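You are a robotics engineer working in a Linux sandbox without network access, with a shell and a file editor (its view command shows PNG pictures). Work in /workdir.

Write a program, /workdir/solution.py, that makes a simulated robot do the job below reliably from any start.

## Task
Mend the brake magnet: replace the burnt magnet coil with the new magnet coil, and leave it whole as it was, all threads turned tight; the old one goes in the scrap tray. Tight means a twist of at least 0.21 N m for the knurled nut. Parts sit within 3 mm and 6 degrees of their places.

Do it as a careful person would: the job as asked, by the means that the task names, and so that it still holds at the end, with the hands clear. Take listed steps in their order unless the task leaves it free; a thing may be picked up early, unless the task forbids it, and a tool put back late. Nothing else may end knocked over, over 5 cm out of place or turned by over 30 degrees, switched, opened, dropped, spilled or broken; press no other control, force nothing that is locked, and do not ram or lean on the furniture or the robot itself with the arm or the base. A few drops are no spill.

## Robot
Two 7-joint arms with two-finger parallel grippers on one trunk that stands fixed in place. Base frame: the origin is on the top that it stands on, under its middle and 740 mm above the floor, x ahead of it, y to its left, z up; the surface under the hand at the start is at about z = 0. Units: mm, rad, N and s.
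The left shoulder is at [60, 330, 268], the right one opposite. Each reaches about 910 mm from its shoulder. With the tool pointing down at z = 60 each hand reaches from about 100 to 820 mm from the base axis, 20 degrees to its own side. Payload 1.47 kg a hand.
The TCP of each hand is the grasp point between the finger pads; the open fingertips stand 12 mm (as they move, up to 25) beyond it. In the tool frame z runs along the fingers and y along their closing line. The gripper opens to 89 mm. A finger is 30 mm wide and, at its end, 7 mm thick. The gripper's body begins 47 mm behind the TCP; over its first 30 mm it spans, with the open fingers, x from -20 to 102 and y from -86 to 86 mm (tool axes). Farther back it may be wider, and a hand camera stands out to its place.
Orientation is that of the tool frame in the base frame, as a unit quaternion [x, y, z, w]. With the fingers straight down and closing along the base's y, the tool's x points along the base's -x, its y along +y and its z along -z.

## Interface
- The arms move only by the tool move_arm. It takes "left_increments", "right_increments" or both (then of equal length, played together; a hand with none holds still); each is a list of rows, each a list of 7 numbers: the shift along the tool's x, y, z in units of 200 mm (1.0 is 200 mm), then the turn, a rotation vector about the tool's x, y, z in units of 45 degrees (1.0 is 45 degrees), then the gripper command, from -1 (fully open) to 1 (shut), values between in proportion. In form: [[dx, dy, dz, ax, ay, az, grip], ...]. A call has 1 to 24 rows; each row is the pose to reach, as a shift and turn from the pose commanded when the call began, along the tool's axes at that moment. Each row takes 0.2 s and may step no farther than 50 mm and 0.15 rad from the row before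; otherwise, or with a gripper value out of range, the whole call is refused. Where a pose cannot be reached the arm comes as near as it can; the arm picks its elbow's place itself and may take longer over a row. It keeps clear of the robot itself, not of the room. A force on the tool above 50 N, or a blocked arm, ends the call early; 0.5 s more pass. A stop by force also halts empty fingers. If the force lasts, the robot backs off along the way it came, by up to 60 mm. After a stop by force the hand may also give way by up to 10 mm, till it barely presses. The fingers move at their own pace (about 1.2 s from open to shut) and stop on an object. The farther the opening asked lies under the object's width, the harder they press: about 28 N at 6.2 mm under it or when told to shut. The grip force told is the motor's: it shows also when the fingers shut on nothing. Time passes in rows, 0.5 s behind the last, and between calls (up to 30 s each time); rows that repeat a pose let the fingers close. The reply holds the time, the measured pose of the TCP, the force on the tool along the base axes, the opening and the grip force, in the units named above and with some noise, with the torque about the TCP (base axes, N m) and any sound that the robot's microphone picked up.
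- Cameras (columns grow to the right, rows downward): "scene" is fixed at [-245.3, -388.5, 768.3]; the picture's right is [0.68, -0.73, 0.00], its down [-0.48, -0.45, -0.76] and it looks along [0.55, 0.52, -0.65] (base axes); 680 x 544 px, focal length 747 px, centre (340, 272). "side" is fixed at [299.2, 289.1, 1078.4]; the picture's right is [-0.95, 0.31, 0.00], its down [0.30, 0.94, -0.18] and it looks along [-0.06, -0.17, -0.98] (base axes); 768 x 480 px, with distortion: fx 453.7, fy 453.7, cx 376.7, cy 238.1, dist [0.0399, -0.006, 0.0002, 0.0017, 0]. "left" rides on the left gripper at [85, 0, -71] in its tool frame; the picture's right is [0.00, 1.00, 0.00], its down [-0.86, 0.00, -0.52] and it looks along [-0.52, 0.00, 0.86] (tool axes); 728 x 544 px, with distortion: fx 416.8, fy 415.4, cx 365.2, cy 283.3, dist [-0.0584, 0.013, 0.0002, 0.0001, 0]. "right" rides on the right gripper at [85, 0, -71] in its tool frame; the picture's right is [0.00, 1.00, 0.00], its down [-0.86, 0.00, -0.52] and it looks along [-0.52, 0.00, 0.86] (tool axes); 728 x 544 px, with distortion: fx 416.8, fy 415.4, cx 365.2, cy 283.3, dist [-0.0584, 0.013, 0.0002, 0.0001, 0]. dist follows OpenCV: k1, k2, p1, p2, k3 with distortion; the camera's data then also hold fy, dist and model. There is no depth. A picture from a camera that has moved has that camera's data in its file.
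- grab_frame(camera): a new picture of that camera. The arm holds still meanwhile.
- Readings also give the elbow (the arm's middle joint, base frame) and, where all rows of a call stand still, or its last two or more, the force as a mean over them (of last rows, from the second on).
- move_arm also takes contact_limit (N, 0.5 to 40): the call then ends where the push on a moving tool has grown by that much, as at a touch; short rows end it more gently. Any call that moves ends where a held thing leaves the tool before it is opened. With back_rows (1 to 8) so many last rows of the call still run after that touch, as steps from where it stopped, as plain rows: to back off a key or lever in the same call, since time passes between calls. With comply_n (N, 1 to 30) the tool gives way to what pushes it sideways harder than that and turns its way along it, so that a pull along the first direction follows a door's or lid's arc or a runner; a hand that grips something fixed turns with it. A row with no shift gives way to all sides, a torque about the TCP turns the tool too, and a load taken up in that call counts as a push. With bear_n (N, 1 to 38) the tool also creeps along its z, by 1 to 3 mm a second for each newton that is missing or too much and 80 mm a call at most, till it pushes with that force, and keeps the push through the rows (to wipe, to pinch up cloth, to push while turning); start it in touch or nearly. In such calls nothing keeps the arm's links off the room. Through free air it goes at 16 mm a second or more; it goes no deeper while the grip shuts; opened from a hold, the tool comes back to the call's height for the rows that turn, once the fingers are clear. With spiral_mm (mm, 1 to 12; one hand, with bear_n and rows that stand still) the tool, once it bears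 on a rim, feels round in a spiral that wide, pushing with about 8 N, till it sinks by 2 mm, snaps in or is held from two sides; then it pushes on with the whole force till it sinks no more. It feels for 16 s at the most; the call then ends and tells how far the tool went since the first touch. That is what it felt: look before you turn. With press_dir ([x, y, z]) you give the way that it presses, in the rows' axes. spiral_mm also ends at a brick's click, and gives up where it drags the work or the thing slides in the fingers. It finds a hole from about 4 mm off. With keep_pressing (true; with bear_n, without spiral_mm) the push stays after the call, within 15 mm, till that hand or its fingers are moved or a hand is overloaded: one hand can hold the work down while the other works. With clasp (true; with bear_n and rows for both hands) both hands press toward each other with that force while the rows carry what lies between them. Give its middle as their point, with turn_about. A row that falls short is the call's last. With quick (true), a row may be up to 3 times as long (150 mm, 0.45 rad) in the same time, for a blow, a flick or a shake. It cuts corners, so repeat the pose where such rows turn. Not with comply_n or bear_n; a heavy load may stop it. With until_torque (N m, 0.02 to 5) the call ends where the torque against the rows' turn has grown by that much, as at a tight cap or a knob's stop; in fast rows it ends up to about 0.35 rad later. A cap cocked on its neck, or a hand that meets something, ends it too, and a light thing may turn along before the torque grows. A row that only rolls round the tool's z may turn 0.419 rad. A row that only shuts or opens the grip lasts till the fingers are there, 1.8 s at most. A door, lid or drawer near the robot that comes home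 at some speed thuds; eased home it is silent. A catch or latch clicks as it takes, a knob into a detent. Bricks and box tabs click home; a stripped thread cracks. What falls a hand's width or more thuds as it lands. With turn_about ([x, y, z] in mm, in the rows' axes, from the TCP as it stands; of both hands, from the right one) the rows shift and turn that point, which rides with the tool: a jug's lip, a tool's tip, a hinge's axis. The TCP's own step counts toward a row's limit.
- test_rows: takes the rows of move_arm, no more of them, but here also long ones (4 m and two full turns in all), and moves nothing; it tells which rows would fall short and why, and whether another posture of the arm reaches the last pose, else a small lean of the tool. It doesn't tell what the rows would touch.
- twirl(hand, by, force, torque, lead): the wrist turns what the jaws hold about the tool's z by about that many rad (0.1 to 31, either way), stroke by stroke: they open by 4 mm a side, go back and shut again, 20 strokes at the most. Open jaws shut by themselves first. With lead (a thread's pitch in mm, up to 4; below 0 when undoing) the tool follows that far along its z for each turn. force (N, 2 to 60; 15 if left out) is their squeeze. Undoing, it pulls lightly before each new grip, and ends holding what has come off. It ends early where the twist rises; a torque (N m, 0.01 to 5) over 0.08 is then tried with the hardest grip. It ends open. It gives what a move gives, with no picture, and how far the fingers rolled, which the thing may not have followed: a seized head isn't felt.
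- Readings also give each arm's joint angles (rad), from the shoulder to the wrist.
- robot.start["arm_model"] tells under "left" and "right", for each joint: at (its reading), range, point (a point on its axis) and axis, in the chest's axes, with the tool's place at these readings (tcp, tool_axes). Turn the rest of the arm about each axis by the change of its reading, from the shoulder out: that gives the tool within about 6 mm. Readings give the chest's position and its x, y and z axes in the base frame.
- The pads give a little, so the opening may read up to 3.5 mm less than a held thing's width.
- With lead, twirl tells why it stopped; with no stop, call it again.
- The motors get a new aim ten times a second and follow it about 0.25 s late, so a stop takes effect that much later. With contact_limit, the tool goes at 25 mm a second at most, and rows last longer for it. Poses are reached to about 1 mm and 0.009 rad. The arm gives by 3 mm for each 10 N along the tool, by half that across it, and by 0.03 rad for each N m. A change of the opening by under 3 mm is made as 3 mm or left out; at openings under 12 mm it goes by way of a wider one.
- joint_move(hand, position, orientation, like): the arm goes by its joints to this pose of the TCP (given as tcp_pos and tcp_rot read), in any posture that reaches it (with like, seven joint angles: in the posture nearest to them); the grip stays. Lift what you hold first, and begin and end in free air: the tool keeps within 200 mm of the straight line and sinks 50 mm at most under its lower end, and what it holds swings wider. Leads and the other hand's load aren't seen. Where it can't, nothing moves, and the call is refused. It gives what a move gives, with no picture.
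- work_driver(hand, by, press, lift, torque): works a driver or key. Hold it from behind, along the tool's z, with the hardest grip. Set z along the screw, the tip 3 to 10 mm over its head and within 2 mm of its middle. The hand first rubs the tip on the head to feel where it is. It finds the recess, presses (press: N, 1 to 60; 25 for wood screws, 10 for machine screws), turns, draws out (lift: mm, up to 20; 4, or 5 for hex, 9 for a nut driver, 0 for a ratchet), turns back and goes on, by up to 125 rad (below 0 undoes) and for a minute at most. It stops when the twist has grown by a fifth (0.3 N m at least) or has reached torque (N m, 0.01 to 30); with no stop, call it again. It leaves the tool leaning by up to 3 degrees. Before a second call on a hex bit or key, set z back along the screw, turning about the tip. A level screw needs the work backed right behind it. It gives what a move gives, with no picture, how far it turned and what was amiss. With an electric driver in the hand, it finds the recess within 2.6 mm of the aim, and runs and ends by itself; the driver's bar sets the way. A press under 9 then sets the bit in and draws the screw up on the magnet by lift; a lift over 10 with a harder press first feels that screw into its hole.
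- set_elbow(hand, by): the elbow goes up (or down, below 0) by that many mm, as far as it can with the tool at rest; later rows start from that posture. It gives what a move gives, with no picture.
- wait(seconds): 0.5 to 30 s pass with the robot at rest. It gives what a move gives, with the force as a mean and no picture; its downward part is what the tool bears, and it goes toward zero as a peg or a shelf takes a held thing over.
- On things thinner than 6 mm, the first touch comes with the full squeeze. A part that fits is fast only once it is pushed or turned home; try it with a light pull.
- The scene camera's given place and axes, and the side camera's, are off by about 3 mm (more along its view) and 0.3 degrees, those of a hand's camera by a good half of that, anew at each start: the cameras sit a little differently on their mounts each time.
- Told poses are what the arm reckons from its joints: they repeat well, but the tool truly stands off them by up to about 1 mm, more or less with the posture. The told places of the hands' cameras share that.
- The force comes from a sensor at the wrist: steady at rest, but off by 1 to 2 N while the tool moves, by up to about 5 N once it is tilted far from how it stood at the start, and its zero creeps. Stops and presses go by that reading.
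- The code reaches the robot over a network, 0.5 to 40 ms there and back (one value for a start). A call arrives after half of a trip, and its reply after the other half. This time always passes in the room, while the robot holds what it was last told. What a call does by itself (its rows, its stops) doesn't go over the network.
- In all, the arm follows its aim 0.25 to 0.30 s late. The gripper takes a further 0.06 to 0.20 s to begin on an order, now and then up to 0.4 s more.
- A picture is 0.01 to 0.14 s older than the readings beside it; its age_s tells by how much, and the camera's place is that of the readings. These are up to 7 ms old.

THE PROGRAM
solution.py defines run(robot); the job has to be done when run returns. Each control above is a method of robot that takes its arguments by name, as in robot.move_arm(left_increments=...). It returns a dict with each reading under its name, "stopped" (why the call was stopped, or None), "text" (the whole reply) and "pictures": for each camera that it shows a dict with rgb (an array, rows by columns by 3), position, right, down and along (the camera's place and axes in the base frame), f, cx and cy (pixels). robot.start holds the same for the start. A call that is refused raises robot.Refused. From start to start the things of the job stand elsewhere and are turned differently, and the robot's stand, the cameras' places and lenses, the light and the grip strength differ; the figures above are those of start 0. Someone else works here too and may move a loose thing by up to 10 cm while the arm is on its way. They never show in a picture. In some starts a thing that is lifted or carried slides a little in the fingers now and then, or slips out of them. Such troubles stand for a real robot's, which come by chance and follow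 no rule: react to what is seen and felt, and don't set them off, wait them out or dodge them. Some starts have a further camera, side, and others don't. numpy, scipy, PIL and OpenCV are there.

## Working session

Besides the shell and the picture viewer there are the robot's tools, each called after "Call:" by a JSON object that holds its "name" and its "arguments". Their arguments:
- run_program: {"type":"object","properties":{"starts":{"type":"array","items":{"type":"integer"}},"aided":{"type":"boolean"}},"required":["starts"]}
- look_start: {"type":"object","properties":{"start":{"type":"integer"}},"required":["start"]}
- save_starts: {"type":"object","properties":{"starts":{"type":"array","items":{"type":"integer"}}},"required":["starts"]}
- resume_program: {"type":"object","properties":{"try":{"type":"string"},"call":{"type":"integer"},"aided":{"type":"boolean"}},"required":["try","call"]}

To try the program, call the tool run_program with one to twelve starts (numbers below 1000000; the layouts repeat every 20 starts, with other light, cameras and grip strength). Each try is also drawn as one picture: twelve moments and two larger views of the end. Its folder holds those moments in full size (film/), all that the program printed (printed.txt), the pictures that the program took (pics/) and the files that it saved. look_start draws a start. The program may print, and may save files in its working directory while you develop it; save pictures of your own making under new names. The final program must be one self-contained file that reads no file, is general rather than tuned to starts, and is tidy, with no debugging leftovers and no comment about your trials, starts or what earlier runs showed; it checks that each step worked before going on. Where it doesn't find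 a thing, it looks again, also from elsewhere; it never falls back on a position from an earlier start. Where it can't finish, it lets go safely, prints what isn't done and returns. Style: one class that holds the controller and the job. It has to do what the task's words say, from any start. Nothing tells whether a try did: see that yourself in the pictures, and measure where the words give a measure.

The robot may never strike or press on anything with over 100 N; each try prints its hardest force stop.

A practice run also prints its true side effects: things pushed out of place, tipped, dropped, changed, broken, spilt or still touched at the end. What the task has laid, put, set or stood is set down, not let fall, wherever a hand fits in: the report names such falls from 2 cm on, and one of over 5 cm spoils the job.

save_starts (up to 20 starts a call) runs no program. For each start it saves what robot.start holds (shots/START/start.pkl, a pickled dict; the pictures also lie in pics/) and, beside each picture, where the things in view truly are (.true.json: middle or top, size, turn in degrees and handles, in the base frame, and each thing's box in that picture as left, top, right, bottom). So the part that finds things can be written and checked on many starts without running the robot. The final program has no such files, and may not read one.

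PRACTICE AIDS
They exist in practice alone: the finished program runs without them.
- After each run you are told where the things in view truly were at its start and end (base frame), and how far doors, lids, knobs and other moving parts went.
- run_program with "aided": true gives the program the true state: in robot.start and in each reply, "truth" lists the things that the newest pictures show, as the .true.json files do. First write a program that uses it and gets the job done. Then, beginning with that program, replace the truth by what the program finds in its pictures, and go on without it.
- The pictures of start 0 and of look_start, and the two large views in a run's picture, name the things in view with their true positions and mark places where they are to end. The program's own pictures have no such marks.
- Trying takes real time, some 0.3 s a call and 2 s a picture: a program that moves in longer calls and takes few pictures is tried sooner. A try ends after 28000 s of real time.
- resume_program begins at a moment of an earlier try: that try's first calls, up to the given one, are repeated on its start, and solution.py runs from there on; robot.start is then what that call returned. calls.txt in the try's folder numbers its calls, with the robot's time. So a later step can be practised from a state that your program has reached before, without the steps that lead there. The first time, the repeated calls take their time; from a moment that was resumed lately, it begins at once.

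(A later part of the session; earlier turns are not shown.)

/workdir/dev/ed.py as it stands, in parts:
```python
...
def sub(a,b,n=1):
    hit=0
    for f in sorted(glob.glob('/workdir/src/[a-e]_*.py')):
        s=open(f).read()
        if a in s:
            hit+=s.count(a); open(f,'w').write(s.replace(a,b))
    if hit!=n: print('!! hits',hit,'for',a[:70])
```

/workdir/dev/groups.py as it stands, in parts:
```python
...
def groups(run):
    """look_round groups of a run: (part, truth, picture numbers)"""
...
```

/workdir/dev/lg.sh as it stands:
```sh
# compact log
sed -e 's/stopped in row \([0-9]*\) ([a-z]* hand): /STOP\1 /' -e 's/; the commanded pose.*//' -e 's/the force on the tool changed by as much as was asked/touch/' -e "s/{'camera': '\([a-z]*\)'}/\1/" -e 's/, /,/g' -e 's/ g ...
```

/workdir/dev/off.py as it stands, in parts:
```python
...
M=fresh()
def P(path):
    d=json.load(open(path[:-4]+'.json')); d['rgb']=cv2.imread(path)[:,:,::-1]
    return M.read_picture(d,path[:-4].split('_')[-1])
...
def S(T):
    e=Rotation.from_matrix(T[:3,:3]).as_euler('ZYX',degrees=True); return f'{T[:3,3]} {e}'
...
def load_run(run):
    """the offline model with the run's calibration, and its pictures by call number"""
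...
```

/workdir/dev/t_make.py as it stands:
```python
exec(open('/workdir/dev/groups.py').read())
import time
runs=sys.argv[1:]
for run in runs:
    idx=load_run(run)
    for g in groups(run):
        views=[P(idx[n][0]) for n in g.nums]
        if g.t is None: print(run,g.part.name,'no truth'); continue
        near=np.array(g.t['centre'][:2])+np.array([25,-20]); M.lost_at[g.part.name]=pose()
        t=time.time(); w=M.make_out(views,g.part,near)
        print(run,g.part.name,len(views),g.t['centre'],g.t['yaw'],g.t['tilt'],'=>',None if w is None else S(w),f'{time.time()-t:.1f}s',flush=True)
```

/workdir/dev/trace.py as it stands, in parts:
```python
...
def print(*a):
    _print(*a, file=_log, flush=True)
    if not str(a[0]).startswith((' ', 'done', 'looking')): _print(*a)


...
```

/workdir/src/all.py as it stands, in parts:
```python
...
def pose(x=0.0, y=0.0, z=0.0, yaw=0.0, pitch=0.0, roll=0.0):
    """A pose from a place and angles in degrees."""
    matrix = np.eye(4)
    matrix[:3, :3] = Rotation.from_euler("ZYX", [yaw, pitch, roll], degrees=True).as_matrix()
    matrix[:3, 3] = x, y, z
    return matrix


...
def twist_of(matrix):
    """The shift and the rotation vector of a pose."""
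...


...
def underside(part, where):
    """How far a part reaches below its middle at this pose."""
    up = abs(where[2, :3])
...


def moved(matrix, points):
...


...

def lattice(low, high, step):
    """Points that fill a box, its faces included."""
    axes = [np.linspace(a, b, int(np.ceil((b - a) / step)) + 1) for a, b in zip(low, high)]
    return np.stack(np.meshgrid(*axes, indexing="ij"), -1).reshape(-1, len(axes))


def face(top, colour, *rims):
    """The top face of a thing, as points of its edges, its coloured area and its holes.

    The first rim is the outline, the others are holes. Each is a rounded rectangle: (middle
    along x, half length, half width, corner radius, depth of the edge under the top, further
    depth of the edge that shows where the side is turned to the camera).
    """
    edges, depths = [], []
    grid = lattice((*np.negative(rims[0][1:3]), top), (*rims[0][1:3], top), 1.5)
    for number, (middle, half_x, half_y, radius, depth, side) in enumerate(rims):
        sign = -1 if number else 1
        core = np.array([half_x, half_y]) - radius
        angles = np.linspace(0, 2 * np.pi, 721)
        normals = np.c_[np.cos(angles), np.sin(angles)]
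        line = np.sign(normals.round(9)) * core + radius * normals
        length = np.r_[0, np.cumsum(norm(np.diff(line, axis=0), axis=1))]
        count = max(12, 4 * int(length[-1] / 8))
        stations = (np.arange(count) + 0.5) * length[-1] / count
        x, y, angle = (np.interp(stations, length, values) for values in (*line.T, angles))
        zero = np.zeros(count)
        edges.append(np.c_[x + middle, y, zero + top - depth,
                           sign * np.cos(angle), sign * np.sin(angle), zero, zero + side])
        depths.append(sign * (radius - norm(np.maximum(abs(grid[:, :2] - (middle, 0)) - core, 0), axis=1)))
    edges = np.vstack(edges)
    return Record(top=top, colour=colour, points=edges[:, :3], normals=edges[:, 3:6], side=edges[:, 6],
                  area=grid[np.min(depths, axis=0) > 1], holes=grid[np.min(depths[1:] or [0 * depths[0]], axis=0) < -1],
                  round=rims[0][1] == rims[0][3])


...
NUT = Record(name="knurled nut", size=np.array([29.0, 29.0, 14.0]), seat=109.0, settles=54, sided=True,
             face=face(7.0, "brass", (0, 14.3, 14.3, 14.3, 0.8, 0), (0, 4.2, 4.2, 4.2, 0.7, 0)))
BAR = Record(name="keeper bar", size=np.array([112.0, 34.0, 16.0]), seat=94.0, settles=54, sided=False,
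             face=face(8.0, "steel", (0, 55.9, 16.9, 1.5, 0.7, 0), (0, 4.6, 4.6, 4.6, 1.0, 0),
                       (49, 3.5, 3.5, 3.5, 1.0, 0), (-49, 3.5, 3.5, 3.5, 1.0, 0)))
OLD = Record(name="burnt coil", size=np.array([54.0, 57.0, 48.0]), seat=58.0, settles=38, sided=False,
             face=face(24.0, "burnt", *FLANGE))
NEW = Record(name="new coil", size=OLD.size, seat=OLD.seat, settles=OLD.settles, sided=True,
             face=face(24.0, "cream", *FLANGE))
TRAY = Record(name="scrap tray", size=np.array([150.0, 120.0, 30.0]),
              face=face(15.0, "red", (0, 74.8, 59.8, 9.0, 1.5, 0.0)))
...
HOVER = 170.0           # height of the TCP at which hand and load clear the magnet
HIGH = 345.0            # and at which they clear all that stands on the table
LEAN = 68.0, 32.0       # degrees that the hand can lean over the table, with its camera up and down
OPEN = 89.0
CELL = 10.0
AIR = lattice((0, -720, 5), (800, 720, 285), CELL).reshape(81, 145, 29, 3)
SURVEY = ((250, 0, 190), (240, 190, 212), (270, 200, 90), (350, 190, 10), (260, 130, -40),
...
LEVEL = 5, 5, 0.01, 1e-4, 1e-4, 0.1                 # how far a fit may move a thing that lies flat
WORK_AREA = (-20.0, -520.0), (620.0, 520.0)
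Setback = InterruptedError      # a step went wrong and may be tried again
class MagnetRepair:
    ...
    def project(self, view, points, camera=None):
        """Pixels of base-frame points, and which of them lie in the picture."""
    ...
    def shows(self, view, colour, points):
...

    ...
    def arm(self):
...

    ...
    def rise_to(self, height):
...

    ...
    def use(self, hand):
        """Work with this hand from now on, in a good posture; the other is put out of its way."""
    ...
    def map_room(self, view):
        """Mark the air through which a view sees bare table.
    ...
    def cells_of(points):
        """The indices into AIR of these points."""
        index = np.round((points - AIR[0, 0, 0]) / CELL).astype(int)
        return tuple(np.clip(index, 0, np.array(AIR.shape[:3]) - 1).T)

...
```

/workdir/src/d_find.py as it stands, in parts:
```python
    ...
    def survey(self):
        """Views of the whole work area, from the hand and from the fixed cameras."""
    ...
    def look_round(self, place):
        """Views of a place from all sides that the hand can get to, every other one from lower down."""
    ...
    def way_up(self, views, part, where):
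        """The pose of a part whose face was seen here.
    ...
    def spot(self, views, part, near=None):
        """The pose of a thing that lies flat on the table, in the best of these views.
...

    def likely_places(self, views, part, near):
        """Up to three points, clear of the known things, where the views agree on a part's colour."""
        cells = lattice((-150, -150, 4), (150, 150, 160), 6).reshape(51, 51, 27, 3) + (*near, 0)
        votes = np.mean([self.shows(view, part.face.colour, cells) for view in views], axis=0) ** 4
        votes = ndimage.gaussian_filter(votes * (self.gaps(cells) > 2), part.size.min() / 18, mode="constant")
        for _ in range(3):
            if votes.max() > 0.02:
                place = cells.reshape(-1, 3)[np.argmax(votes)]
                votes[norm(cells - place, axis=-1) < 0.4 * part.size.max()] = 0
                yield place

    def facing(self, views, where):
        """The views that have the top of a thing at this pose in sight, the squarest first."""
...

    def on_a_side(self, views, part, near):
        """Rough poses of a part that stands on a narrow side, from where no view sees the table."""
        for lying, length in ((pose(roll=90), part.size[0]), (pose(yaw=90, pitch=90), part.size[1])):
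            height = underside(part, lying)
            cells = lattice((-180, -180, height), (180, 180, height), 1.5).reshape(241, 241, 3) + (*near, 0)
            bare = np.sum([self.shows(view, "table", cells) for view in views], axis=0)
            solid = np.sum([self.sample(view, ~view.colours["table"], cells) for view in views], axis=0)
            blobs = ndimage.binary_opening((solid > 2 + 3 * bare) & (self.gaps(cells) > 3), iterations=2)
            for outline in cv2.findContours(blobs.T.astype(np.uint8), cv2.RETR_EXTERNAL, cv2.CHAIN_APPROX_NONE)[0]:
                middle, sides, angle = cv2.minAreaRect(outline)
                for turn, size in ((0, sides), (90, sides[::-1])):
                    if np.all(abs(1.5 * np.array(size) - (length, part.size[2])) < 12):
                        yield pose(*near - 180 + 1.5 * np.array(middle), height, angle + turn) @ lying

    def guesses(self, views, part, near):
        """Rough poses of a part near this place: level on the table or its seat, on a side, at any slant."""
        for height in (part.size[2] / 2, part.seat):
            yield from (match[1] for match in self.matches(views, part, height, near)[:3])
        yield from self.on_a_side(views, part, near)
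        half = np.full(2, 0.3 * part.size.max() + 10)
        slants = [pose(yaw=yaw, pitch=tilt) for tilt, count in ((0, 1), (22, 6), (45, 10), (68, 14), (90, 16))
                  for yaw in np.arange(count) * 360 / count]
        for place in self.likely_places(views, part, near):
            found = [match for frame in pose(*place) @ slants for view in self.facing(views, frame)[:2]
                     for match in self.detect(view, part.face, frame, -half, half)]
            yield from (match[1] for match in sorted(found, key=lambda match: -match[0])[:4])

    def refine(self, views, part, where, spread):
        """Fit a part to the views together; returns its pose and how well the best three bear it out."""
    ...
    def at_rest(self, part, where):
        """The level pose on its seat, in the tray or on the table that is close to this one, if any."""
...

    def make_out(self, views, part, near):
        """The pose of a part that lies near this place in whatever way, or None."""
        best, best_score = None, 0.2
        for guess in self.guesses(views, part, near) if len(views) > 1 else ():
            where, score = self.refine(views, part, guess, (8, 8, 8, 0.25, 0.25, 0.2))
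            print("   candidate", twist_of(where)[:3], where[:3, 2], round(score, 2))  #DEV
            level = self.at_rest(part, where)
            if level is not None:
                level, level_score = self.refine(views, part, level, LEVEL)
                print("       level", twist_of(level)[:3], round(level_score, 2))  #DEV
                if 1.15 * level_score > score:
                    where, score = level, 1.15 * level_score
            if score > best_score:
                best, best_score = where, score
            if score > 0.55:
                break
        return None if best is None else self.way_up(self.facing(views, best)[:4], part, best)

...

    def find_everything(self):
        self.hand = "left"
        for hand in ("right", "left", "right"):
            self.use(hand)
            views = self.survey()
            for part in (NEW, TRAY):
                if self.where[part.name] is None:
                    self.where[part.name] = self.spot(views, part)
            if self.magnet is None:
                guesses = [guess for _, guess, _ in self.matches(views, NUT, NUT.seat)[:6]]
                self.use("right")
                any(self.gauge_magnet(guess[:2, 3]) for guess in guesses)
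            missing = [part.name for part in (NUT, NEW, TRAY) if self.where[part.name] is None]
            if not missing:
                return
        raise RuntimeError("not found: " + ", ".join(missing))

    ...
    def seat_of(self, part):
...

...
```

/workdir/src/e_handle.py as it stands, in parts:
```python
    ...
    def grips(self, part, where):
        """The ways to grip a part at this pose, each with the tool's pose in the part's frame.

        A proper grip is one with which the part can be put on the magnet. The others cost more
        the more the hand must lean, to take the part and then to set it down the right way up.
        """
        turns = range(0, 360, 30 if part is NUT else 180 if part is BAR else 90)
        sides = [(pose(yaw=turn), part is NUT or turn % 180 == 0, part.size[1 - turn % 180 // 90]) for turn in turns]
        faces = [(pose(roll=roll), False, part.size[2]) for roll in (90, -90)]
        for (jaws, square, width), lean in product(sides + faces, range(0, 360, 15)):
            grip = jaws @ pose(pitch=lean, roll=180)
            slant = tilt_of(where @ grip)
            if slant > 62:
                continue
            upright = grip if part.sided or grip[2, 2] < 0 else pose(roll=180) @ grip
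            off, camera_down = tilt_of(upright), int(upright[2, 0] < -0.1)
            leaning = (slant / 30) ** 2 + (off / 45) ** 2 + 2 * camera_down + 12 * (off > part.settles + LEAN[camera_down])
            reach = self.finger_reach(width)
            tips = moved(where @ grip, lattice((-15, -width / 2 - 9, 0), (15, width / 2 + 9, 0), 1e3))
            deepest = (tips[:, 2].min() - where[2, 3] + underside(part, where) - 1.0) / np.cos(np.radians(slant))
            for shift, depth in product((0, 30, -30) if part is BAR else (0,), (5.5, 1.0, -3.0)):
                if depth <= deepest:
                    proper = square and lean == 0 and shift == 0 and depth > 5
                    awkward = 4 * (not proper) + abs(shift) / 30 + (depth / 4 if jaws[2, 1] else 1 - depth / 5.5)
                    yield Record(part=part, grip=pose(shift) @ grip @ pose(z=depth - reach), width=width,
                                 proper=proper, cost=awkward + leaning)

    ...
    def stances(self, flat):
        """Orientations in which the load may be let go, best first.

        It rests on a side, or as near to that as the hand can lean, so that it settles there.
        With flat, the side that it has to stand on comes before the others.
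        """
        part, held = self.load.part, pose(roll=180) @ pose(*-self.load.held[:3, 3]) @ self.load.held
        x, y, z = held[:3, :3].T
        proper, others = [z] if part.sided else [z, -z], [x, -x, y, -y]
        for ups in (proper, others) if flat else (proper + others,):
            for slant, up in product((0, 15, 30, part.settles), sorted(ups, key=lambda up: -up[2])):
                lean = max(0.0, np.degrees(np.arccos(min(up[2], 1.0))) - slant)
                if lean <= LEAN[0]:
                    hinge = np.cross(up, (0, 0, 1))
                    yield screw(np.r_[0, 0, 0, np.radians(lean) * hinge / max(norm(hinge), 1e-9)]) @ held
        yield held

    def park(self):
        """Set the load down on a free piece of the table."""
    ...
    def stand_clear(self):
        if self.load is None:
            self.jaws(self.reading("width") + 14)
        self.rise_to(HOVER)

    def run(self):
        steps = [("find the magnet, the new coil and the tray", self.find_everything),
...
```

```bash
cd /workdir && sh dev/lg.sh runs/031_start2 200 | grep -v -E "picture<survey|candidate|level" | awk '/trying again: the nut slid/{p=1} p' | awk '!/TRUE \{/||$0!=last{print} /TRUE \{/{last=$0}' | cut -c1-200 | head -90
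```

```text
trying again: the nut slid past the thread and has to be turned over
  .42 528s r jaws<stand_clear n1 p=[195.3,48.9,128.2] yaw=149.1 t=0 F=[0.1,-0.2,0.1] Tz=-0.01 w=54.0 q3=-0.4
  .43 529s r slide<rise_to<stand_clear n3 p=[195.0,49.0,169.7] yaw=149.1 t=0 F=[0.3,-0.1,0.1] Tz=-0.01 w=54.0 q3=-0.4
   grip right [ 14.    -0.   -24.25  -0.    -0.52  -0.  ] 29.0 False 30.152309319109424
  .45 531s r jaws<approach<pick<fetch n1 p=[195.0,48.9,170.3] yaw=149.1 t=0 F=[0.1,-0.2,0.2] Tz=-0.02 w=42.7 q3=-0.4
  .46 534s r travel<approach<pick<fetch n12 p=[195.0,84.6,169.6] yaw=89.9 t=30 F=[-0.5,-0.2,-0.4] Tz=0.02 w=42.7 q3=-0.4
  .47 536s r slide<pick<fetch<bring_over_stud n8 p=[194.9,62.7,132.8] yaw=90.0 t=30 F=[-0.7,-0.1,-0.4] Tz=0.04 w=42.7 q3=-0.3
  .48 538s r jaws<pick<fetch<bring_over_stud n1 p=[195.2,63.4,133.0] yaw=90.0 t=30 F=[-1.1,-0.4,0.1] Tz=0.04 w=28.3 q3=-0.3
  .50 539s r slide<lift<pick<fetch n4 p=[195.3,62.9,169.6] yaw=90.0 t=30 F=[-0.6,-0.3,-1.3] Tz=0.03 w=28.3 q3=-0.3
  .51 test can_follow<reachable<fits_at<park (row 5: the arm would meet the other arm; short by 14.0 mm and 0.227 rad; no clear posture reaches the last pose from he
  .52 test can_follow<reachable<fits_at<park (row 6: the arm would meet the other arm; short by 22.0 mm and 0.506 rad; no clear posture reaches the last pose from he
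  .54 541s r travel<set_down<park<fetch n16 p=[236.2,36.4,169.2] yaw=90.2 t=1 F=[0.5,0.0,-0.1] Tz=-0.01 w=0.0 q3=-0.4 heard: thud STOP5 the held thing left the tool
trying again: the knurled nut slipped out of the fingers
  .55 542s r jaws<stand_clear n1 p=[235.8,36.5,169.3] yaw=90.2 t=1 F=[0.1,-0.1,0.0] Tz=-0.01 w=13.9 q3=-0.4
looking for the knurled nut
  .56 544s r jaws<look_round<search<locate n1 p=[235.8,36.5,169.2] yaw=90.2 t=1 F=[0.2,-0.1,0.0] Tz=-0.01 w=88.8 q3=-0.4
  .58 548s r travel<look_from<look_round<search n17 p=[128.8,-37.8,180.0] yaw=214.2 t=0 F=[0.3,0.1,0.1] Tz=-0.02 w=88.8 q3=-0.5
  .59 pic right picture<look_from<look_round<search
   TRUE {'name': 'knurled nut','centre': [427.0,-456.0,15.0],'yaw': -70.0,'tilt': 90,'foot_top_z': [-6.0,35.0]}
  .61 549s r travel<look_from<look_round<search n0 p=[128.6,-37.0,180.0] yaw=214.2 t=0 F=[0.5,-0.2,0.2] Tz=-0.01 w=88.8 q3=-0.3 right hand out of reach,approached as far as the arm can: row 1
  .62 551s r travel<look_from<look_round<search n8 p=[172.4,66.5,230.2] yaw=154.2 t=0 F=[0.2,-0.2,0.2] Tz=0.0 w=88.8 q3=-0.2
  .63 pic right picture<look_from<look_round<search
  .66 554s r travel<look_from<look_round<search n8 p=[227.1,166.0,179.9] yaw=94.1 t=0 F=[0.3,0.0,0.2] Tz=-0.02 w=88.8 q3=-0.3
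  .67 pic right picture<look_from<look_round<search
  .70 556s r travel<look_from<look_round<search n10 p=[252.0,47.7,300.1] yaw=34.3 t=0 F=[0.5,0.1,0.3] Tz=-0.01 w=88.8 q3=-0.3
  .71 pic right picture<look_from<look_round<search
  .73 559s r travel<look_from<look_round<search n10 p=[299.4,6.2,229.9] yaw=-25.8 t=0 F=[0.0,-0.6,0.6] Tz=-0.02 w=88.8 q3=-0.3
  .74 pic right picture<look_from<look_round<search
  .76 562s r travel<look_from<look_round<search n12 p=[241.8,-33.1,230.2] yaw=-85.5 t=0 F=[0.0,0.0,0.2] Tz=-0.02 w=88.8 q3=-0.1
  .77 pic right picture<look_from<look_round<search
   found [[  0.36   0.93  -0.03]
 [391.4   57.75  60.79]]
   grip right [-24.25  14.    -0.     1.41   0.82   0.82] 14.0 False 16.07516747993028
  .79 576s r jaws<approach<pick<fetch n1 p=[241.8,-33.2,230.4] yaw=-85.4 t=0 F=[0.1,-0.1,0.1] Tz=-0.02 w=28.1 q3=-0.1
  .80 580s r travel<approach<pick<fetch n20 p=[284.9,22.8,323.1] yaw=30.0 t=14 F=[0.0,0.1,0.0] Tz=0.0 w=28.1 q3=-0.5
  .81 584s r travel<approach<pick<fetch n19 p=[333.9,84.0,323.0] yaw=159.3 t=30 F=[-0.5,-0.5,-0.5] Tz=0.02 w=28.1 q3=-0.3
  .82 588s r slide<travel<approach<pick n13 p=[334.4,83.6,284.6] yaw=159.2 t=30 F=[-0.5,-0.5,-0.5] Tz=0.02 w=28.1 q3=-0.3
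  .83 591s r slide<travel<approach<pick n13 p=[334.4,83.5,246.0] yaw=159.2 t=30 F=[-0.2,-0.2,-0.5] Tz=0.0 w=28.1 q3=-0.3
  .84 592s r travel<approach<pick<fetch n2 p=[334.5,84.3,170.0] yaw=159.2 t=30 F=[-0.2,-0.2,-0.3] Tz=0.01 w=28.1 q3=-0.4
  .85 596s r slide<pick<fetch<bring_over_stud n17 p=[373.3,66.3,95.5] yaw=159.2 t=30 F=[-1.3,-1.2,0.3] Tz=-0.01 w=28.1 q3=-0.4 STOP17 touch
  .86 598s r slide<pick<fetch<bring_over_stud n5 p=[373.9,66.3,93.9] yaw=159.4 t=30 F=[-1.5,-1.2,0.0] Tz=0.0 w=28.1 q3=-0.4 STOP5 touch
  .87 598s r jaws<pick<fetch<bring_over_stud n1 p=[373.8,65.2,93.8] yaw=158.9 t=30 F=[-0.8,0.2,-0.3] Tz=0.02 w=28.3 q3=-0.4
  .88 600s r slide<pick<fetch<bring_over_stud n5 p=[334.1,83.5,169.8] yaw=159.0 t=30 F=[-0.5,-0.4,-0.6] Tz=0.01 w=28.1 q3=-0.3
trying again: the knurled nut was missed
  .89 601s r jaws<stand_clear n1 p=[334.1,83.5,169.7] yaw=159.0 t=30 F=[-0.4,-0.4,-0.5] Tz=0.01 w=42.0 q3=-0.3
looking for the knurled nut
  .90 602s r jaws<look_round<search<locate n1 p=[334.1,83.5,169.7] yaw=159.0 t=30 F=[-0.5,-0.4,-0.6] Tz=0.02 w=88.3 q3=-0.3
  .92 604s r travel<look_from<look_round<search n2 p=[334.3,82.9,237.9] yaw=159.1 t=30 F=[-0.5,-0.4,-0.7] Tz=0.02 w=88.3 q3=-0.3
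  .93 606s r slide<travel<look_from<look_round n12 p=[334.3,83.9,272.0] yaw=159.0 t=30 F=[-0.3,-0.3,-0.6] Tz=0.02 w=88.8 q3=-0.3
  .94 610s r travel<look_from<look_round<search n14 p=[269.4,14.0,179.7] yaw=199.6 t=0 F=[0.0,-0.2,0.0] Tz=-0.02 w=88.8 q3=-0.5
  .95 pic right picture<look_from<look_round<search
MOVED leaflet ([452.0,187.0,133.0],-89.0,0) ([455.0,186.0,133.0],-88.0,0) by call 95
  .97 611s r travel<look_from<look_round<search n0 p=[269.3,14.1,179.7] yaw=199.6 t=0 F=[0.1,-0.1,0.1] Tz=-0.02 w=88.8 q3=-0.5 right hand out of reach,approached as far as the arm can: row 1
  .98 614s r travel<look_from<look_round<search n12 p=[376.7,70.5,299.8] yaw=139.3 t=0 F=[0.0,-0.3,0.2] Tz=-0.02 w=88.8 q3=-0.5
  .99 pic right picture<look_from<look_round<search
  .101 617s r travel<look_from<look_round<search n10 p=[394.8,77.2,300.3] yaw=79.4 t=0 F=[0.2,0.0,0.1] Tz=-0.02 w=88.3 q3=-0.7
  .102 pic right picture<look_from<look_round<search
  .104 619s r travel<look_from<look_round<search n10 p=[410.2,64.8,299.7] yaw=19.6 t=0 F=[0.1,0.0,0.1] Tz=-0.02 w=88.3 q3=-0.8
  .105 pic right picture<look_from<look_round<search
  .107 622s r travel<look_from<look_round<search n10 p=[406.7,44.6,300.3] yaw=-40.6 t=0 F=[0.2,0.1,-0.1] Tz=-0.02 w=88.3 q3=-0.9
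  .108 pic right picture<look_from<look_round<search
  .110 625s r travel<look_from<look_round<search n10 p=[388.2,37.8,299.6] yaw=259.4 t=0 F=[0.2,0.1,0.1] Tz=-0.01 w=88.3 q3=-0.9
  .111 pic right picture<look_from<look_round<search
  .112 638s r jaws<survey<search<locate n1 p=[388.2,37.8,299.9] yaw=259.4 t=0 F=[0.1,0.0,0.1] Tz=-0.02 w=88.3 q3=-0.9
  .114 639s r travel<survey<search<locate n0 p=[388.2,37.8,299.9] yaw=259.4 t=0 F=[0.1,0.1,0.0] Tz=-0.02 w=88.3 q3=-0.9 right hand out of reach,approached as far as the arm can: row 1
  .115 643s r travel<survey<search<locate n20 p=[315.0,24.7,325.5] yaw=44.8 t=0 F=[0.1,0.1,0.1] Tz=-0.02 w=88.3 q3=-0.9
  .116 648s r travel<survey<search<locate n19 p=[249.8,0.2,344.4] yaw=190.1 t=0 F=[0.1,0.2,-0.3] Tz=-0.01 w=88.8 q3=-0.9
  .119 649s r travel<survey<search<locate n0 p=[249.8,0.2,344.7] yaw=189.9 t=0 F=[0.2,0.1,-0.2] Tz=-0.02 w=88.3 q3=-0.6 right hand out of reach,approached as far as the arm can: row 1
  .121 651s r travel<survey<search<locate n5 p=[240.9,190.2,345.0] yaw=211.8 t=0 F=[0.2,0.4,-0.1] Tz=-0.02 w=88.8 q3=-0.7
  .124 652s r travel<survey<search<locate n0 p=[240.1,190.0,344.6] yaw=211.9 t=0 F=[0.1,0.2,-0.1] Tz=-0.03 w=88.8 q3=-0.7 right hand out of reach,approached as far as the arm can: row 1
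  .126 656s r travel<survey<search<locate n16 p=[270.3,200.3,345.1] yaw=89.9 t=0 F=[0.1,0.2,0.0] Tz=-0.04 w=88.8 q3=-1.1
  .129 657s r travel<survey<search<locate n0 p=[269.8,199.8,344.8] yaw=90.1 t=0 F=[0.1,0.1,-0.1] Tz=-0.03 w=88.3 q3=-0.5 right hand out of reach,approached as far as the arm can: row 1
  .131 660s r travel<survey<search<locate n11 p=[349.5,190.0,345.2] yaw=10.1 t=0 F=[0.0,0.2,-0.2] Tz=-0.02 w=88.3 q3=-0.7
  .134 661s r travel<survey<search<locate n0 p=[349.5,189.9,345.2] yaw=10.3 t=0 F=[0.1,0.1,-0.2] Tz=-0.02 w=88.8 q3=-0.6 right hand out of reach,approached as far as the arm can: row 1
  .135 663s r travel<survey<search<locate n7 p=[260.0,130.3,344.7] yaw=-40.1 t=0 F=[0.2,0.3,-0.2] Tz=-0.02 w=88.3 q3=-0.7
  .138 664s r travel<survey<search<locate n0 p=[260.1,130.6,344.8] yaw=-39.9 t=0 F=[0.0,0.2,-0.2] Tz=-0.02 w=88.8 q3=-0.7 right hand out of reach,approached as far as the arm can: row 1
  .139 666s r travel<survey<search<locate n7 p=[380.2,-80.8,344.4] yaw=0.0 t=0 F=[0.4,0.2,-0.2] Tz=-0.03 w=88.3 q3=-0.8
  .142 667s r travel<survey<search<locate n0 p=[379.5,-80.0,345.3] yaw=0.0 t=0 F=[0.1,0.1,-0.1] Tz=-0.03 w=88.3 q3=-0.7 right hand out of reach,approached as far as the arm can: row 1
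  .143 670s r travel<survey<search<locate n12 p=[269.6,-110.2,345.0] yaw=90.1 t=0 F=[0.2,0.2,-0.3] Tz=-0.03 w=88.3 q3=-0.6
  .147 674s r jaws<look_round<search<locate n1 p=[270.0,-110.1,345.0] yaw=89.8 t=0 F=[0.2,0.1,-0.2] Tz=-0.03 w=88.3 q3=-0.6
  .149 675s r travel<look_from<look_round<search n0 p=[269.7,-109.8,345.0] yaw=89.8 t=0 F=[0.1,0.0,-0.3] Tz=-0.01 w=88.3 q3=-0.3 right hand out of reach,approached as far as the arm can: row 1
  .150 679s r travel<look_from<look_round<search n15 p=[292.8,127.6,179.7] yaw=206.1 t=0 F=[0.3,0.2,0.1] Tz=-0.01 w=88.3 q3=-0.4
  .151 pic right picture<look_from<look_round<search
  .153 682s r travel<look_from<look_round<search n12 p=[393.0,194.6,300.3] yaw=145.8 t=0 F=[0.1,0.0,-0.1] Tz=-0.03 w=88.8 q3=-0.6
  .154 pic right picture<look_from<look_round<search
  .156 685s r travel<look_from<look_round<search n10 p=[410.9,203.1,299.7] yaw=85.9 t=0 F=[0.0,0.0,-0.1] Tz=-0.02 w=88.3 q3=-0.7
  .157 pic right picture<look_from<look_round<search
  .159 688s r travel<look_from<look_round<search n10 p=[428.0,191.8,300.3] yaw=25.5 t=0 F=[0.1,0.1,-0.1] Tz=-0.02 w=88.8 q3=-0.9
  .160 pic right picture<look_from<look_round<search
  .162 690s r travel<look_from<look_round<search n10 p=[425.9,172.5,299.3] yaw=-34.3 t=0 F=[0.1,0.0,-0.3] Tz=-0.02 w=88.3 q3=-1.0
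```

View /workdir/runs/031_start2/film.png

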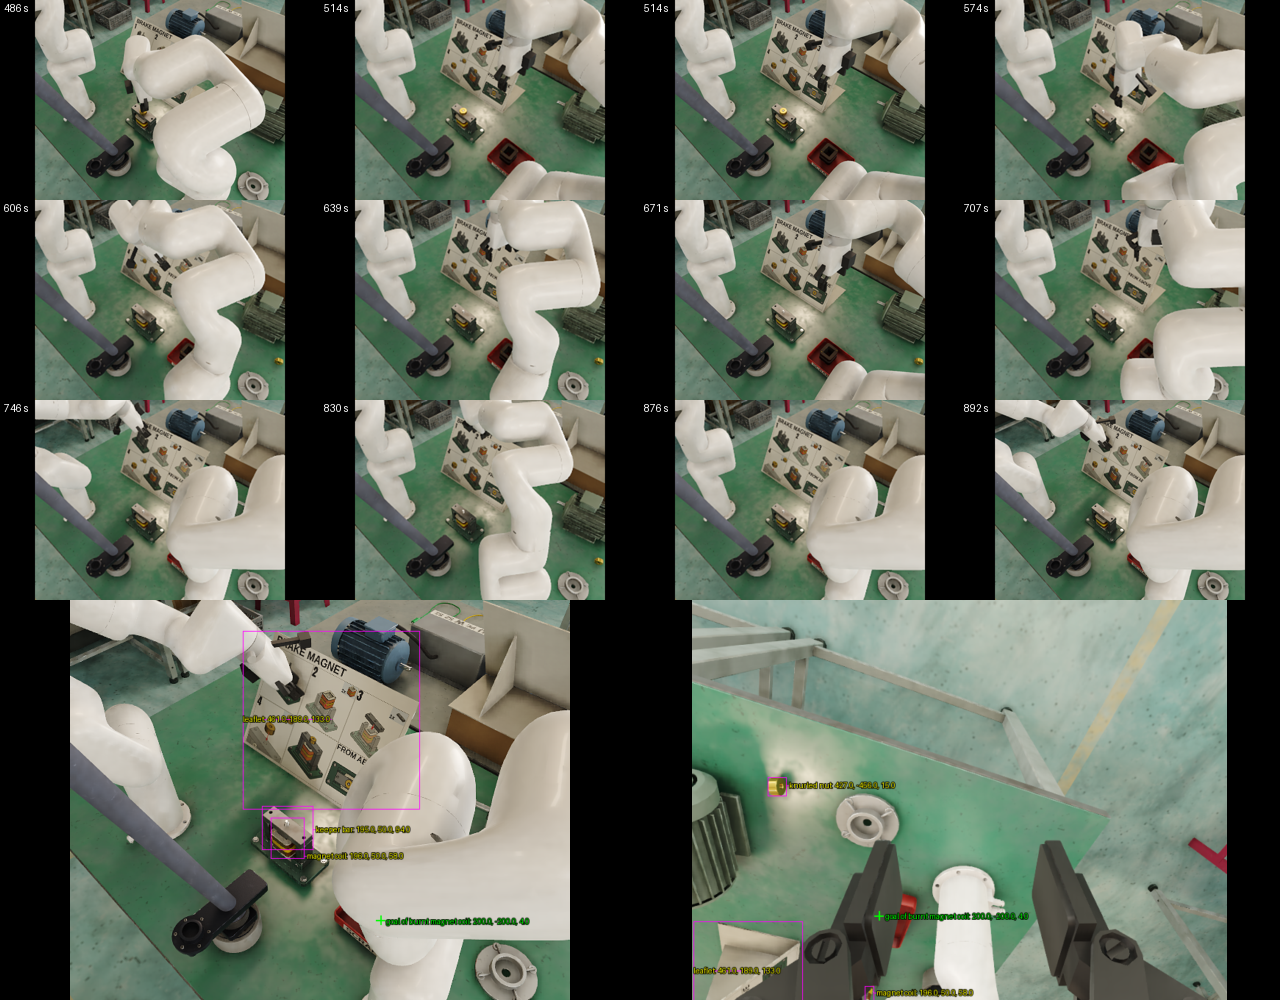

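```bash
cd /workdir && grep -E "candidate|found|level" runs/031_start2/trace.txt | awk '$NF>0.14 || /found/' | cut -c1-120 | head -20; sh dev/lg.sh runs/031_start2 200 | grep -v -E "picture<|candidate|level|TRUE" | tail -62 | cut -c1-180
```

```text
   candidate [391.4   57.75  60.79] [-0.36 -0.93  0.03] 0.21
   found [[  0.36   0.93  -0.03]
   candidate [533.16 243.67   9.45] [ 0.09 -0.23  0.97] 0.24
   candidate [438.72  38.7    8.81] [-0.05  0.31  0.95] 0.16
   found [[ -0.09   0.23  -0.97]
  .301 test can_follow<reachable<choose_grip<approach (row 2: the arm is stretched; short by 12.0 mm and 0.105 rad; no clear posture reaches the last pose from here; it does 
  .302 test can_follow<reachable<choose_grip<approach (row 2: the arm is stretched; short by 12.0 mm and 0.105 rad; no clear posture reaches the last pose from here)
  .303 test can_follow<reachable<choose_grip<approach (row 4: the arm is stretched; short by 26.0 mm and 0.454 rad; no clear posture reaches the last pose from here; it does 
  .304 test can_follow<reachable<choose_grip<approach (row 4: the arm is stretched; short by 26.0 mm and 0.454 rad; no clear posture reaches the last pose from here; it does 
  .305 test can_follow<reachable<choose_grip<approach (row 2: the arm is stretched; short by 7.0 mm and 0.087 rad; no clear posture reaches the last pose from here; it does w
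  .306 test can_follow<reachable<choose_grip<approach (row 3: the arm is stretched; short by 50.0 mm and 0.471 rad; no clear posture reaches the last pose from here)
  .307 test can_follow<reachable<choose_grip<approach (row 2: the arm is stretched; short by 7.0 mm and 0.07 rad; another posture of the arm reaches the last pose)
  .308 test can_follow<reachable<choose_grip<approach (row 4: the arm is stretched; short by 26.0 mm and 0.454 rad; no clear posture reaches the last pose from here; it does 
  .309 test can_follow<reachable<choose_grip<approach (row 2: the arm is stretched; short by 7.0 mm and 0.087 rad; no clear posture reaches the last pose from here; it does w
  .310 test can_follow<reachable<choose_grip<approach (row 2: the arm is stretched; short by 10.0 mm and 0.105 rad; no clear posture reaches the last pose from here)
  .311 test can_follow<reachable<choose_grip<approach (row 4: the arm is stretched; short by 20.0 mm and 0.541 rad; no clear posture reaches the last pose from here; it does 
  .312 test can_follow<reachable<choose_grip<approach (row 2: the arm is stretched; short by 7.0 mm and 0.07 rad; another posture of the arm reaches the last pose)
  .313 test can_follow<reachable<choose_grip<approach (row 4: the arm is stretched; short by 6.0 mm and 0.244 rad; another posture of the arm reaches the last pose)
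  .314 test can_follow<reachable<choose_grip<approach (row 4: the arm is stretched; short by 20.0 mm and 0.541 rad; no clear posture reaches the last pose from here; it does 
  .315 840s r slide<travel<swing_to<use n1 p=[459.3,206.6,220.9] yaw=-1.3 t=27 F=[-1.3,0.7,1.0] Tz=-0.01 w=55.7 q3=0.1
  .316 843s r slide<rise_to<swing_to<use n8 p=[459.2,207.0,363.7] yaw=-1.1 t=27 F=[0.4,-0.3,-0.2] Tz=0.0 w=55.2 q3=0.2
  .317 846s r swing_to<use<choose_grip<approach n0 p=[189.9,-687.1,375.4] yaw=-70.0 t=0 F=[0.4,-0.4,0.0] Tz=-0.02 w=55.2 q3=0.0
  .318 849s l swing_to<use<choose_grip<approach n0 p=[328.8,60.9,375.0] yaw=-44.9 t=0 F=[0.7,-0.4,0.3] Tz=-0.03 w=57.1 q3=0.1
   grip left [ -8.49 -14.7  -16.97  -0.82  -0.47  -1.97] 29.0 False 59.58158888309428
  .320 850s l jaws<approach<pick<fetch n1 p=[329.0,61.1,374.9] yaw=-44.8 t=0 F=[0.7,-0.5,0.2] Tz=-0.03 w=43.2 q3=0.1
  .321 855s l travel<approach<pick<fetch n20 p=[466.5,247.4,333.8] yaw=81.6 t=24 F=[-0.1,0.0,0.0] Tz=-0.03 w=43.2 q3=-0.2
  .322 856s l travel<approach<pick<fetch n6 p=[485.2,319.2,321.9] yaw=119.5 t=31 F=[-0.3,0.3,0.0] Tz=-0.04 w=43.2 q3=-0.3
  .323 860s l slide<travel<approach<pick n14 p=[485.8,319.4,282.2] yaw=119.5 t=31 F=[-1.5,0.5,2.3] Tz=-0.01 w=43.2 q3=-0.3
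  .324 861s l slide<travel<approach<pick n14 p=[485.1,319.5,280.9] yaw=119.5 t=31 F=[-1.4,-0.3,1.9] Tz=-0.05 w=43.2 q3=-0.3 STOP4 touch
trying again: the hand was held up on its way
  .325 862s l jaws<stand_clear n1 p=[485.0,319.5,281.0] yaw=119.4 t=31 F=[-1.1,-0.7,0.9] Tz=-0.07 w=56.9 q3=-0.3
  .326 864s l slide<travel<swing_to<use n1 p=[485.0,319.5,281.0] yaw=119.4 t=31 F=[-1.0,-0.5,0.8] Tz=-0.06 w=56.9 q3=-0.3
  .327 866s l slide<rise_to<swing_to<use n5 p=[484.9,319.4,364.6] yaw=119.5 t=31 F=[0.0,0.2,0.2] Tz=-0.05 w=57.1 q3=-0.3
  .328 869s l swing_to<use<choose_grip<approach n0 p=[189.8,686.9,375.2] yaw=70.0 t=0 F=[0.3,-0.3,0.2] Tz=-0.03 w=57.1 q3=0.0
  .329 872s r swing_to<use<choose_grip<approach n0 p=[328.6,-61.3,374.8] yaw=45.0 t=0 F=[0.1,-0.2,-0.4] Tz=-0.01 w=55.2 q3=0.1
  .330 test can_follow<reachable<choose_grip<approach (row 3: the arm is stretched; short by 14.0 mm and 0.052 rad; another posture of the arm reaches the last pose)
  .331 test can_follow<reachable<choose_grip<approach (row 2: the arm is stretched; short by 37.0 mm and 0.087 rad; no clear posture reaches the last pose from here)
  .332 test can_follow<reachable<choose_grip<approach (row 2: the arm is stretched; short by 65.0 mm and 0.122 rad; no clear posture reaches the last pose from here)
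  .333 test can_follow<reachable<choose_grip<approach (row 2: the arm is stretched; short by 65.0 mm and 0.122 rad; no clear posture reaches the last pose from here)
  .334 test can_follow<reachable<choose_grip<approach (row 4: the arm is stretched; short by 89.0 mm and 0.436 rad; another posture of the arm reaches the last pose)
  .335 test can_follow<reachable<choose_grip<approach (row 3: the arm is stretched; short by 16.0 mm and 0.07 rad; no clear posture reaches the last pose from here)
  .336 test can_follow<reachable<choose_grip<approach (row 3: the arm is stretched; short by 16.0 mm and 0.07 rad; no clear posture reaches the last pose from here)
  .337 test can_follow<reachable<choose_grip<approach (row 3: the arm is stretched; short by 131.0 mm and 0.262 rad; no clear posture reaches the last pose from here; it does
  .338 test can_follow<reachable<choose_grip<approach (row 2: the arm is stretched; short by 70.0 mm and 0.244 rad; no clear posture reaches the last pose from here)
  .339 test can_follow<reachable<choose_grip<approach (row 2: the arm is stretched; short by 71.0 mm and 0.244 rad; no clear posture reaches the last pose from here)
  .340 test can_follow<reachable<choose_grip<approach (row 3: the arm is stretched; short by 131.0 mm and 0.262 rad; no clear posture reaches the last pose from here; it does
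  .341 test can_follow<reachable<choose_grip<approach (row 3: the arm is stretched; short by 5.0 mm and 0.017 rad; no clear posture reaches the last pose from here; it does w
  .342 test can_follow<reachable<choose_grip<approach (row 2: the arm is stretched; short by 87.0 mm and 0.105 rad; no clear posture reaches the last pose from here)
  .343 test can_follow<reachable<choose_grip<approach (row 3: the arm is stretched; short by 14.0 mm and 0.052 rad; another posture of the arm reaches the last pose)
  .344 test can_follow<reachable<choose_grip<approach (row 3: the arm is stretched; short by 131.0 mm and 0.262 rad; no clear posture reaches the last pose from here; it does
  .345 test can_follow<reachable<choose_grip<approach (row 3: the arm is stretched; short by 5.0 mm and 0.017 rad; no clear posture reaches the last pose from here; it does w
  .346 test can_follow<reachable<choose_grip<approach (row 3: the arm is stretched; short by 12.0 mm and 0.052 rad; no clear posture reaches the last pose from here)
  .347 test can_follow<reachable<choose_grip<approach (row 3: the arm is stretched; short by 93.0 mm and 0.332 rad; no clear posture reaches the last pose from here; it does 
  .348 test can_follow<reachable<choose_grip<approach (row 3: the arm is stretched; short by 14.0 mm and 0.052 rad; another posture of the arm reaches the last pose)
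  .349 test can_follow<reachable<choose_grip<approach (row 3: the arm is stretched; short by 30.0 mm and 0.157 rad; another posture of the arm reaches the last pose)
  .350 test can_follow<reachable<choose_grip<approach (row 2: the arm is stretched; short by 23.0 mm and 0.07 rad; no clear posture reaches the last pose from here; it does w
  .351 test can_follow<reachable<choose_grip<approach (row 3: the arm is stretched; short by 93.0 mm and 0.332 rad; no clear posture reaches the last pose from here; it does 
  .352 test can_follow<reachable<choose_grip<approach (row 3: the arm is stretched; short by 30.0 mm and 0.157 rad; another posture of the arm reaches the last pose)
  .353 876s r swing_to<use<choose_grip<approach n0 p=[189.8,-687.0,374.6] yaw=-70.2 t=0 F=[0.1,-0.2,-0.2] Tz=-0.01 w=55.2 q3=0.0
  .354 879s l swing_to<use<choose_grip<approach n0 p=[328.5,60.9,374.9] yaw=-44.7 t=0 F=[0.3,-0.4,0.0] Tz=-0.03 w=57.1 q3=0.1
   grip left [-17.15  -9.9  -19.8   -0.21   0.77   0.5 ] 29.0 False 59.688394647641715
  .356 880s l jaws<approach<pick<fetch n1 p=[328.6,61.1,374.7] yaw=-45.2 t=0 F=[0.4,-0.3,0.2] Tz=-0.03 w=43.2 q3=0.1
  .357 882s l travel<approach<pick<fetch n7 p=[438.6,275.5,318.1] yaw=-31.7 t=35 F=[-0.1,0.4,0.3] Tz=-0.06 w=43.2 q3=-0.3
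  .358 885s l slide<travel<approach<pick n14 p=[438.7,275.3,277.1] yaw=-31.5 t=35 F=[-0.4,0.3,0.3] Tz=-0.07 w=43.2 q3=-0.3
  .359 889s l slide<travel<approach<pick n14 p=[439.2,275.1,236.7] yaw=-31.5 t=35 F=[-0.4,0.4,0.0] Tz=-0.07 w=43.2 q3=-0.4
  .360 892s l slide<travel<approach<pick n14 p=[440.0,275.3,208.3] yaw=-31.4 t=35 F=[-0.7,-0.1,0.9] Tz=-0.08 w=43.2 q3=-0.4 STOP13 touch
trying again: the hand was held up on its way
```

```bash
cd /workdir && cat > /tmp/e.py <<'EOF'
import sys,re; sys.path.insert(0,'/workdir/dev')
from ed import sub
sub('''def lattice(low, high, step):
    """Points that fill a box, its faces included."""
    axes = [np.linspace(a, b, int(np.ceil((b - a) / step)) + 1) for a, b in zip(low, high)]
    return np.stack(np.meshgrid(*axes, indexing="ij"), -1).reshape(-1, len(axes))
''','''def grid(low, high, step):
    """Points that fill a box, its faces included, with an index for each of its axes."""
    axes = [np.linspace(a, b, int(np.ceil((b - a) / step)) + 1) for a, b in zip(low, high)]
    return np.stack(np.meshgrid(*axes, indexing="ij"), -1)


def lattice(low, high, step):
    """The points of a grid as a plain list."""
    return grid(low, high, step).reshape(-1, len(low))
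''')
sub('''    grid = lattice((*np.negative(rims[0][1:3]), top), (*rims[0][1:3], top), 1.5)
''','''    plane = lattice((*np.negative(rims[0][1:3]), top), (*rims[0][1:3], top), 1.5)
''')
sub('''abs(grid[:, :2] - (middle, 0))''','''abs(plane[:, :2] - (middle, 0))''')
sub('''                  area=grid[np.min(depths, axis=0) > 1], holes=grid[np.min(depths[1:] or [0 * depths[0]], axis=0) < -1],
                  round=rims[0][1] == rims[0][3])
''','''                  area=plane[np.min(depths, axis=0) > 1], round=rims[0][1] == rims[0][3],
                  holes=plane[np.min(depths[1:] or [0 * depths[0]], axis=0) < -1])
''')
sub('''AIR = lattice((0, -720, 5), (800, 720, 285), CELL).reshape(81, 145, 29, 3)''','''AIR = grid((0, -720, 5), (800, 720, 285), CELL)''')
sub('''cells = lattice((-180, -180, height), (180, 180, height), 1.5).reshape(241, 241, 3) + (*near, 0)''',
    '''cells = grid((*near - 180, height), (*near + 180, height), 1.5)[:, :, 0]''')
sub('''yield pose(*near - 180 + 1.5 * np.array(middle), height, angle + turn) @ lying''',
    '''yield pose(*cells[round(middle[0]), round(middle[1])], angle + turn) @ lying''')
sub('''    def likely_places(self, views, part, near):
        """Up to three points, clear of the known things, where the views agree on a part's colour."""
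        cells = lattice((-150, -150, 4), (150, 150, 160), 6).reshape(51, 51, 27, 3) + (*near, 0)
        votes = np.mean([self.shows(view, part.face.colour, cells) for view in views], axis=0) ** 4
        votes = ndimage.gaussian_filter(votes * (self.gaps(cells) > 2), part.size.min() / 18, mode="constant")
''','''    def likely_places(self, views, part, low, high):
        """Up to three points in a box where the views agree on a part's colour.

        They are by a known thing, or just over table that has been seen bare.
        """
        cells = grid(low, high, 6)
        hits = np.sum([self.shows(view, part.face.colour, cells) for view in views], axis=0)
        looks = np.sum([self.project(view, cells)[1] for view in views], axis=0)
        gaps, reach = self.gaps(cells), 0.7 * part.size.max()
        free = self.open_air[self.cells_of(cells * (1, 1, 0))] & (cells[..., 2] < reach)
        votes = (hits / (looks + 0.3)) ** 4 * (gaps > 2) * (free | (gaps < reach))
        votes = ndimage.gaussian_filter(votes, part.size.min() / 18, mode="constant")
''')
sub('''        for place in self.likely_places(views, part, near):
            found''','''        for place in self.likely_places(views, part, (*near - 150, 4), (*near + 150, 160)):
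            found''')
sub('''return tuple(np.clip(index, 0, np.array(AIR.shape[:3]) - 1).T)''','''return tuple(np.moveaxis(np.clip(index, 0, np.array(AIR.shape[:3]) - 1), -1, 0))''')
s=open('/workdir/src/d_find.py').read()
a=s.index('    def make_out'); b=s.index('    def find_everything')
s=s[:a]+'''    def can_lie(self, part, where):
        """Whether a part at this pose would rest on a known thing, or on table that has been seen."""
        points = moved(where, lattice(-part.size / 2 - 10, part.size / 2 + 10, 6))
        rise = where[2, 3] - underside(part, where)
        return rise > -5 and (self.gaps(points, part).min() == 0
                              or rise < 5 and self.open_air[self.cells_of(points * (1, 1, 0))].any())

    def make_out(self, views, part, near):
        """The best match (score, pose) of a part that lies near this place in whatever way."""
        best, best_score = None, 0.0
        for guess in self.guesses(views, part, near) if len(views) > 1 else ():
            where, score = self.refine(views, part, guess, (8, 8, 8, 0.25, 0.25, 0.2))
            print("   candidate", twist_of(where)[:3], where[:3, 2], self.can_lie(part, where), round(score, 2))  #DEV
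            level = self.at_rest(part, where)
            if level is not None:
                level, level_score = self.refine(views, part, level, LEVEL)
                print("       level", twist_of(level)[:3], round(level_score, 2))  #DEV
                if 1.15 * level_score > score:
                    where, score = level, 1.15 * level_score
            if score > best_score and self.can_lie(part, where):
                best, best_score = self.way_up(self.facing(views, where)[:4], part, where), score
            if best_score > 0.55:
                break
        return best_score, best

    def search(self, part):
        """Matches (score, pose) for a thing: where it was lost, all over the table, from the other hand."""
        print(f"looking for the {part.name}")
        near = self.lost_at[part.name][:2, 3]
        if self.load:
            self.park()
        for hand in (self.hand, "right", "left"):
            self.use(hand)
            if part is not TRAY:
                yield self.make_out(self.look_round(near), part, near)
            views = self.survey()
            where = self.spot(views, part)
            yield float(where is not None), where
            if part is not TRAY:
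                places = list(self.likely_places(views, part, (*WORK_AREA[0], 4), (*WORK_AREA[1], 40)))
                for place in places + [self.magnet[:3, 3]]:
                    yield self.make_out(self.look_round(place[:2]), part, place[:2])

    def locate(self, part):
        """The pose of a thing that is not in the hand. If it was lost it is looked for.

        A weak match is believed only after further looks have shown no better one.
        """
        if self.where[part.name] is not None:
            return self.where[part.name]
        best, best_score = None, 0.0
        for looks, (score, where) in enumerate(self.search(part)):
            if score > best_score:
                best, best_score = where, score
            if best_score > max(0.32 - 0.04 * looks, 0.18):
                print("   found", best[:3, 3], best[:3, 2], best_score)  #DEV
                self.where[part.name] = best
                return best
        raise RuntimeError(f"the {part.name} was not found")

'''+s[b:]
open('/workdir/src/d_find.py','w').write(s)
sub('''WORK_AREA = (-20.0, -520.0), (620.0, 520.0)''','''WORK_AREA = (-20.0, -600.0), (700.0, 600.0)''')
sub('''            for shift, depth in product((0, 30, -30) if part is BAR else (0,), (5.5, 1.0, -3.0)):
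                if depth <= deepest:''','''            for shift, depth in product((0, 30, -30) if part is BAR else (0,), (5.5, 1.0, -3.0)):
                if depth <= deepest and (depth > 0 or part is not NUT):''')
sub('''LEAN = 68.0, 32.0 ''','''LEAN = 71.0, 32.0 ''')
sub('''        proper, others = [z] if part.sided else [z, -z], [x, -x, y, -y]
        for ups in (proper, others) if flat else (proper + others,):
            for slant, up in product((0, 15, 30, part.settles), sorted(ups, key=lambda up: -up[2])):
                lean = max(0.0, np.degrees(np.arccos(min(up[2], 1.0))) - slant)
''','''        proper = [(up, part.settles) for up in ([z] if part.sided else [z, -z])]
        others = [(up, 74 - part.settles) for up in (x, -x, y, -y)]
        for sides in (proper, others) if flat else (proper + others,):
            for share, (up, slant) in product((0, 0.3, 0.6, 1), sorted(sides, key=lambda side: -side[0][2])):
                lean = max(0.0, np.degrees(np.arccos(min(up[2], 1.0))) - share * slant)
''')
sub('''        self.rise_to(HOVER)

    def run''','''        self.rise_to(np.clip(self.arm.aim[2, 3] + 25, HOVER, HIGH))

    def run''')
EOF
python3 /tmp/e.py; python3 - <<'EOF'
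s=open('/workdir/dev/t_make.py').read()
s=s.replace("w=M.make_out(views,g.part,near)","q,w=M.make_out(views,g.part,near)").replace("S(w),f","S(w),round(q,2),f").replace("    for g in groups(run):","    M.open_air[:]=True\n    for g in groups(run):")
open('/workdir/dev/t_make.py','w').write(s)
EOF
cat > /tmp/t.py <<'EOF'
exec(open('/workdir/dev/off.py').read())
idx=load_run('031_start2')
M.camera_error["right"] = np.array([-2.2, -0.03, -0.39, -0.37/57.3, -0.21/57.3, -0.02/57.3]); M.magnet=pose(194.8,49,0,90); M.lost_at[NUT.name]=pose(roll=90)
for p in (BAR,NEW): M.where[p.name]=M.seat_of(p)
M.where[TRAY.name] = pose(200, -200, 15, 90); M.where[OLD.name] = pose(207, -182, 28, 90)
sv=[n for n in idx if 'survey' in idx[n][1]]; print(sv)
for n in idx:
    if n<146: M.map_room(P(idx[n][0]))
views=[P(idx[n][0]) for n in sv if 110<n<147]
t=time.time(); print(list(M.likely_places(views,NUT,(*WORK_AREA[0],4),(*WORK_AREA[1],40))),time.time()-t)
for p in (BAR,NEW,OLD): print(p.name,list(M.likely_places(views,p,(*WORK_AREA[0],4),(*WORK_AREA[1],40))))
print(M.can_lie(NUT,pose(391,58,61,0,0,90)),M.can_lie(NUT,pose(533,243,9)),M.can_lie(NUT,pose(438,38,8)),M.can_lie(NUT,pose(427,-456,14.5,0,0,90)))
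cv2.imwrite('/workdir/view/m.png',cv2.resize((M.open_air[::-1,::-1,0]*255).astype(np.uint8),None,fx=5,fy=5,interpolation=cv2.INTER_NEAREST))
EOF
python3 /tmp/t.py
```

```text
[6, 10, 14, 18, 21, 24, 28, 29, 30, 117, 122, 127, 132, 136, 140, 144, 145, 146]
[array([ 430., -462.,   10.]), array([ 424., -450.,   16.]), array([ 430., -474.,   10.])] 0.5502705574035645
keeper bar [array([  82., -282.,   22.]), array([ 118., -336.,   22.]), array([ 568., -276.,   28.])]
new coil [array([ 154., -552.,   22.]), array([ 178., -552.,   28.]), array([ 130., -552.,   28.])]
burnt coil [array([ 682., -246.,   28.]), array([ 196., -216.,   16.]), array([52., 42., 28.])]
False False False True
```

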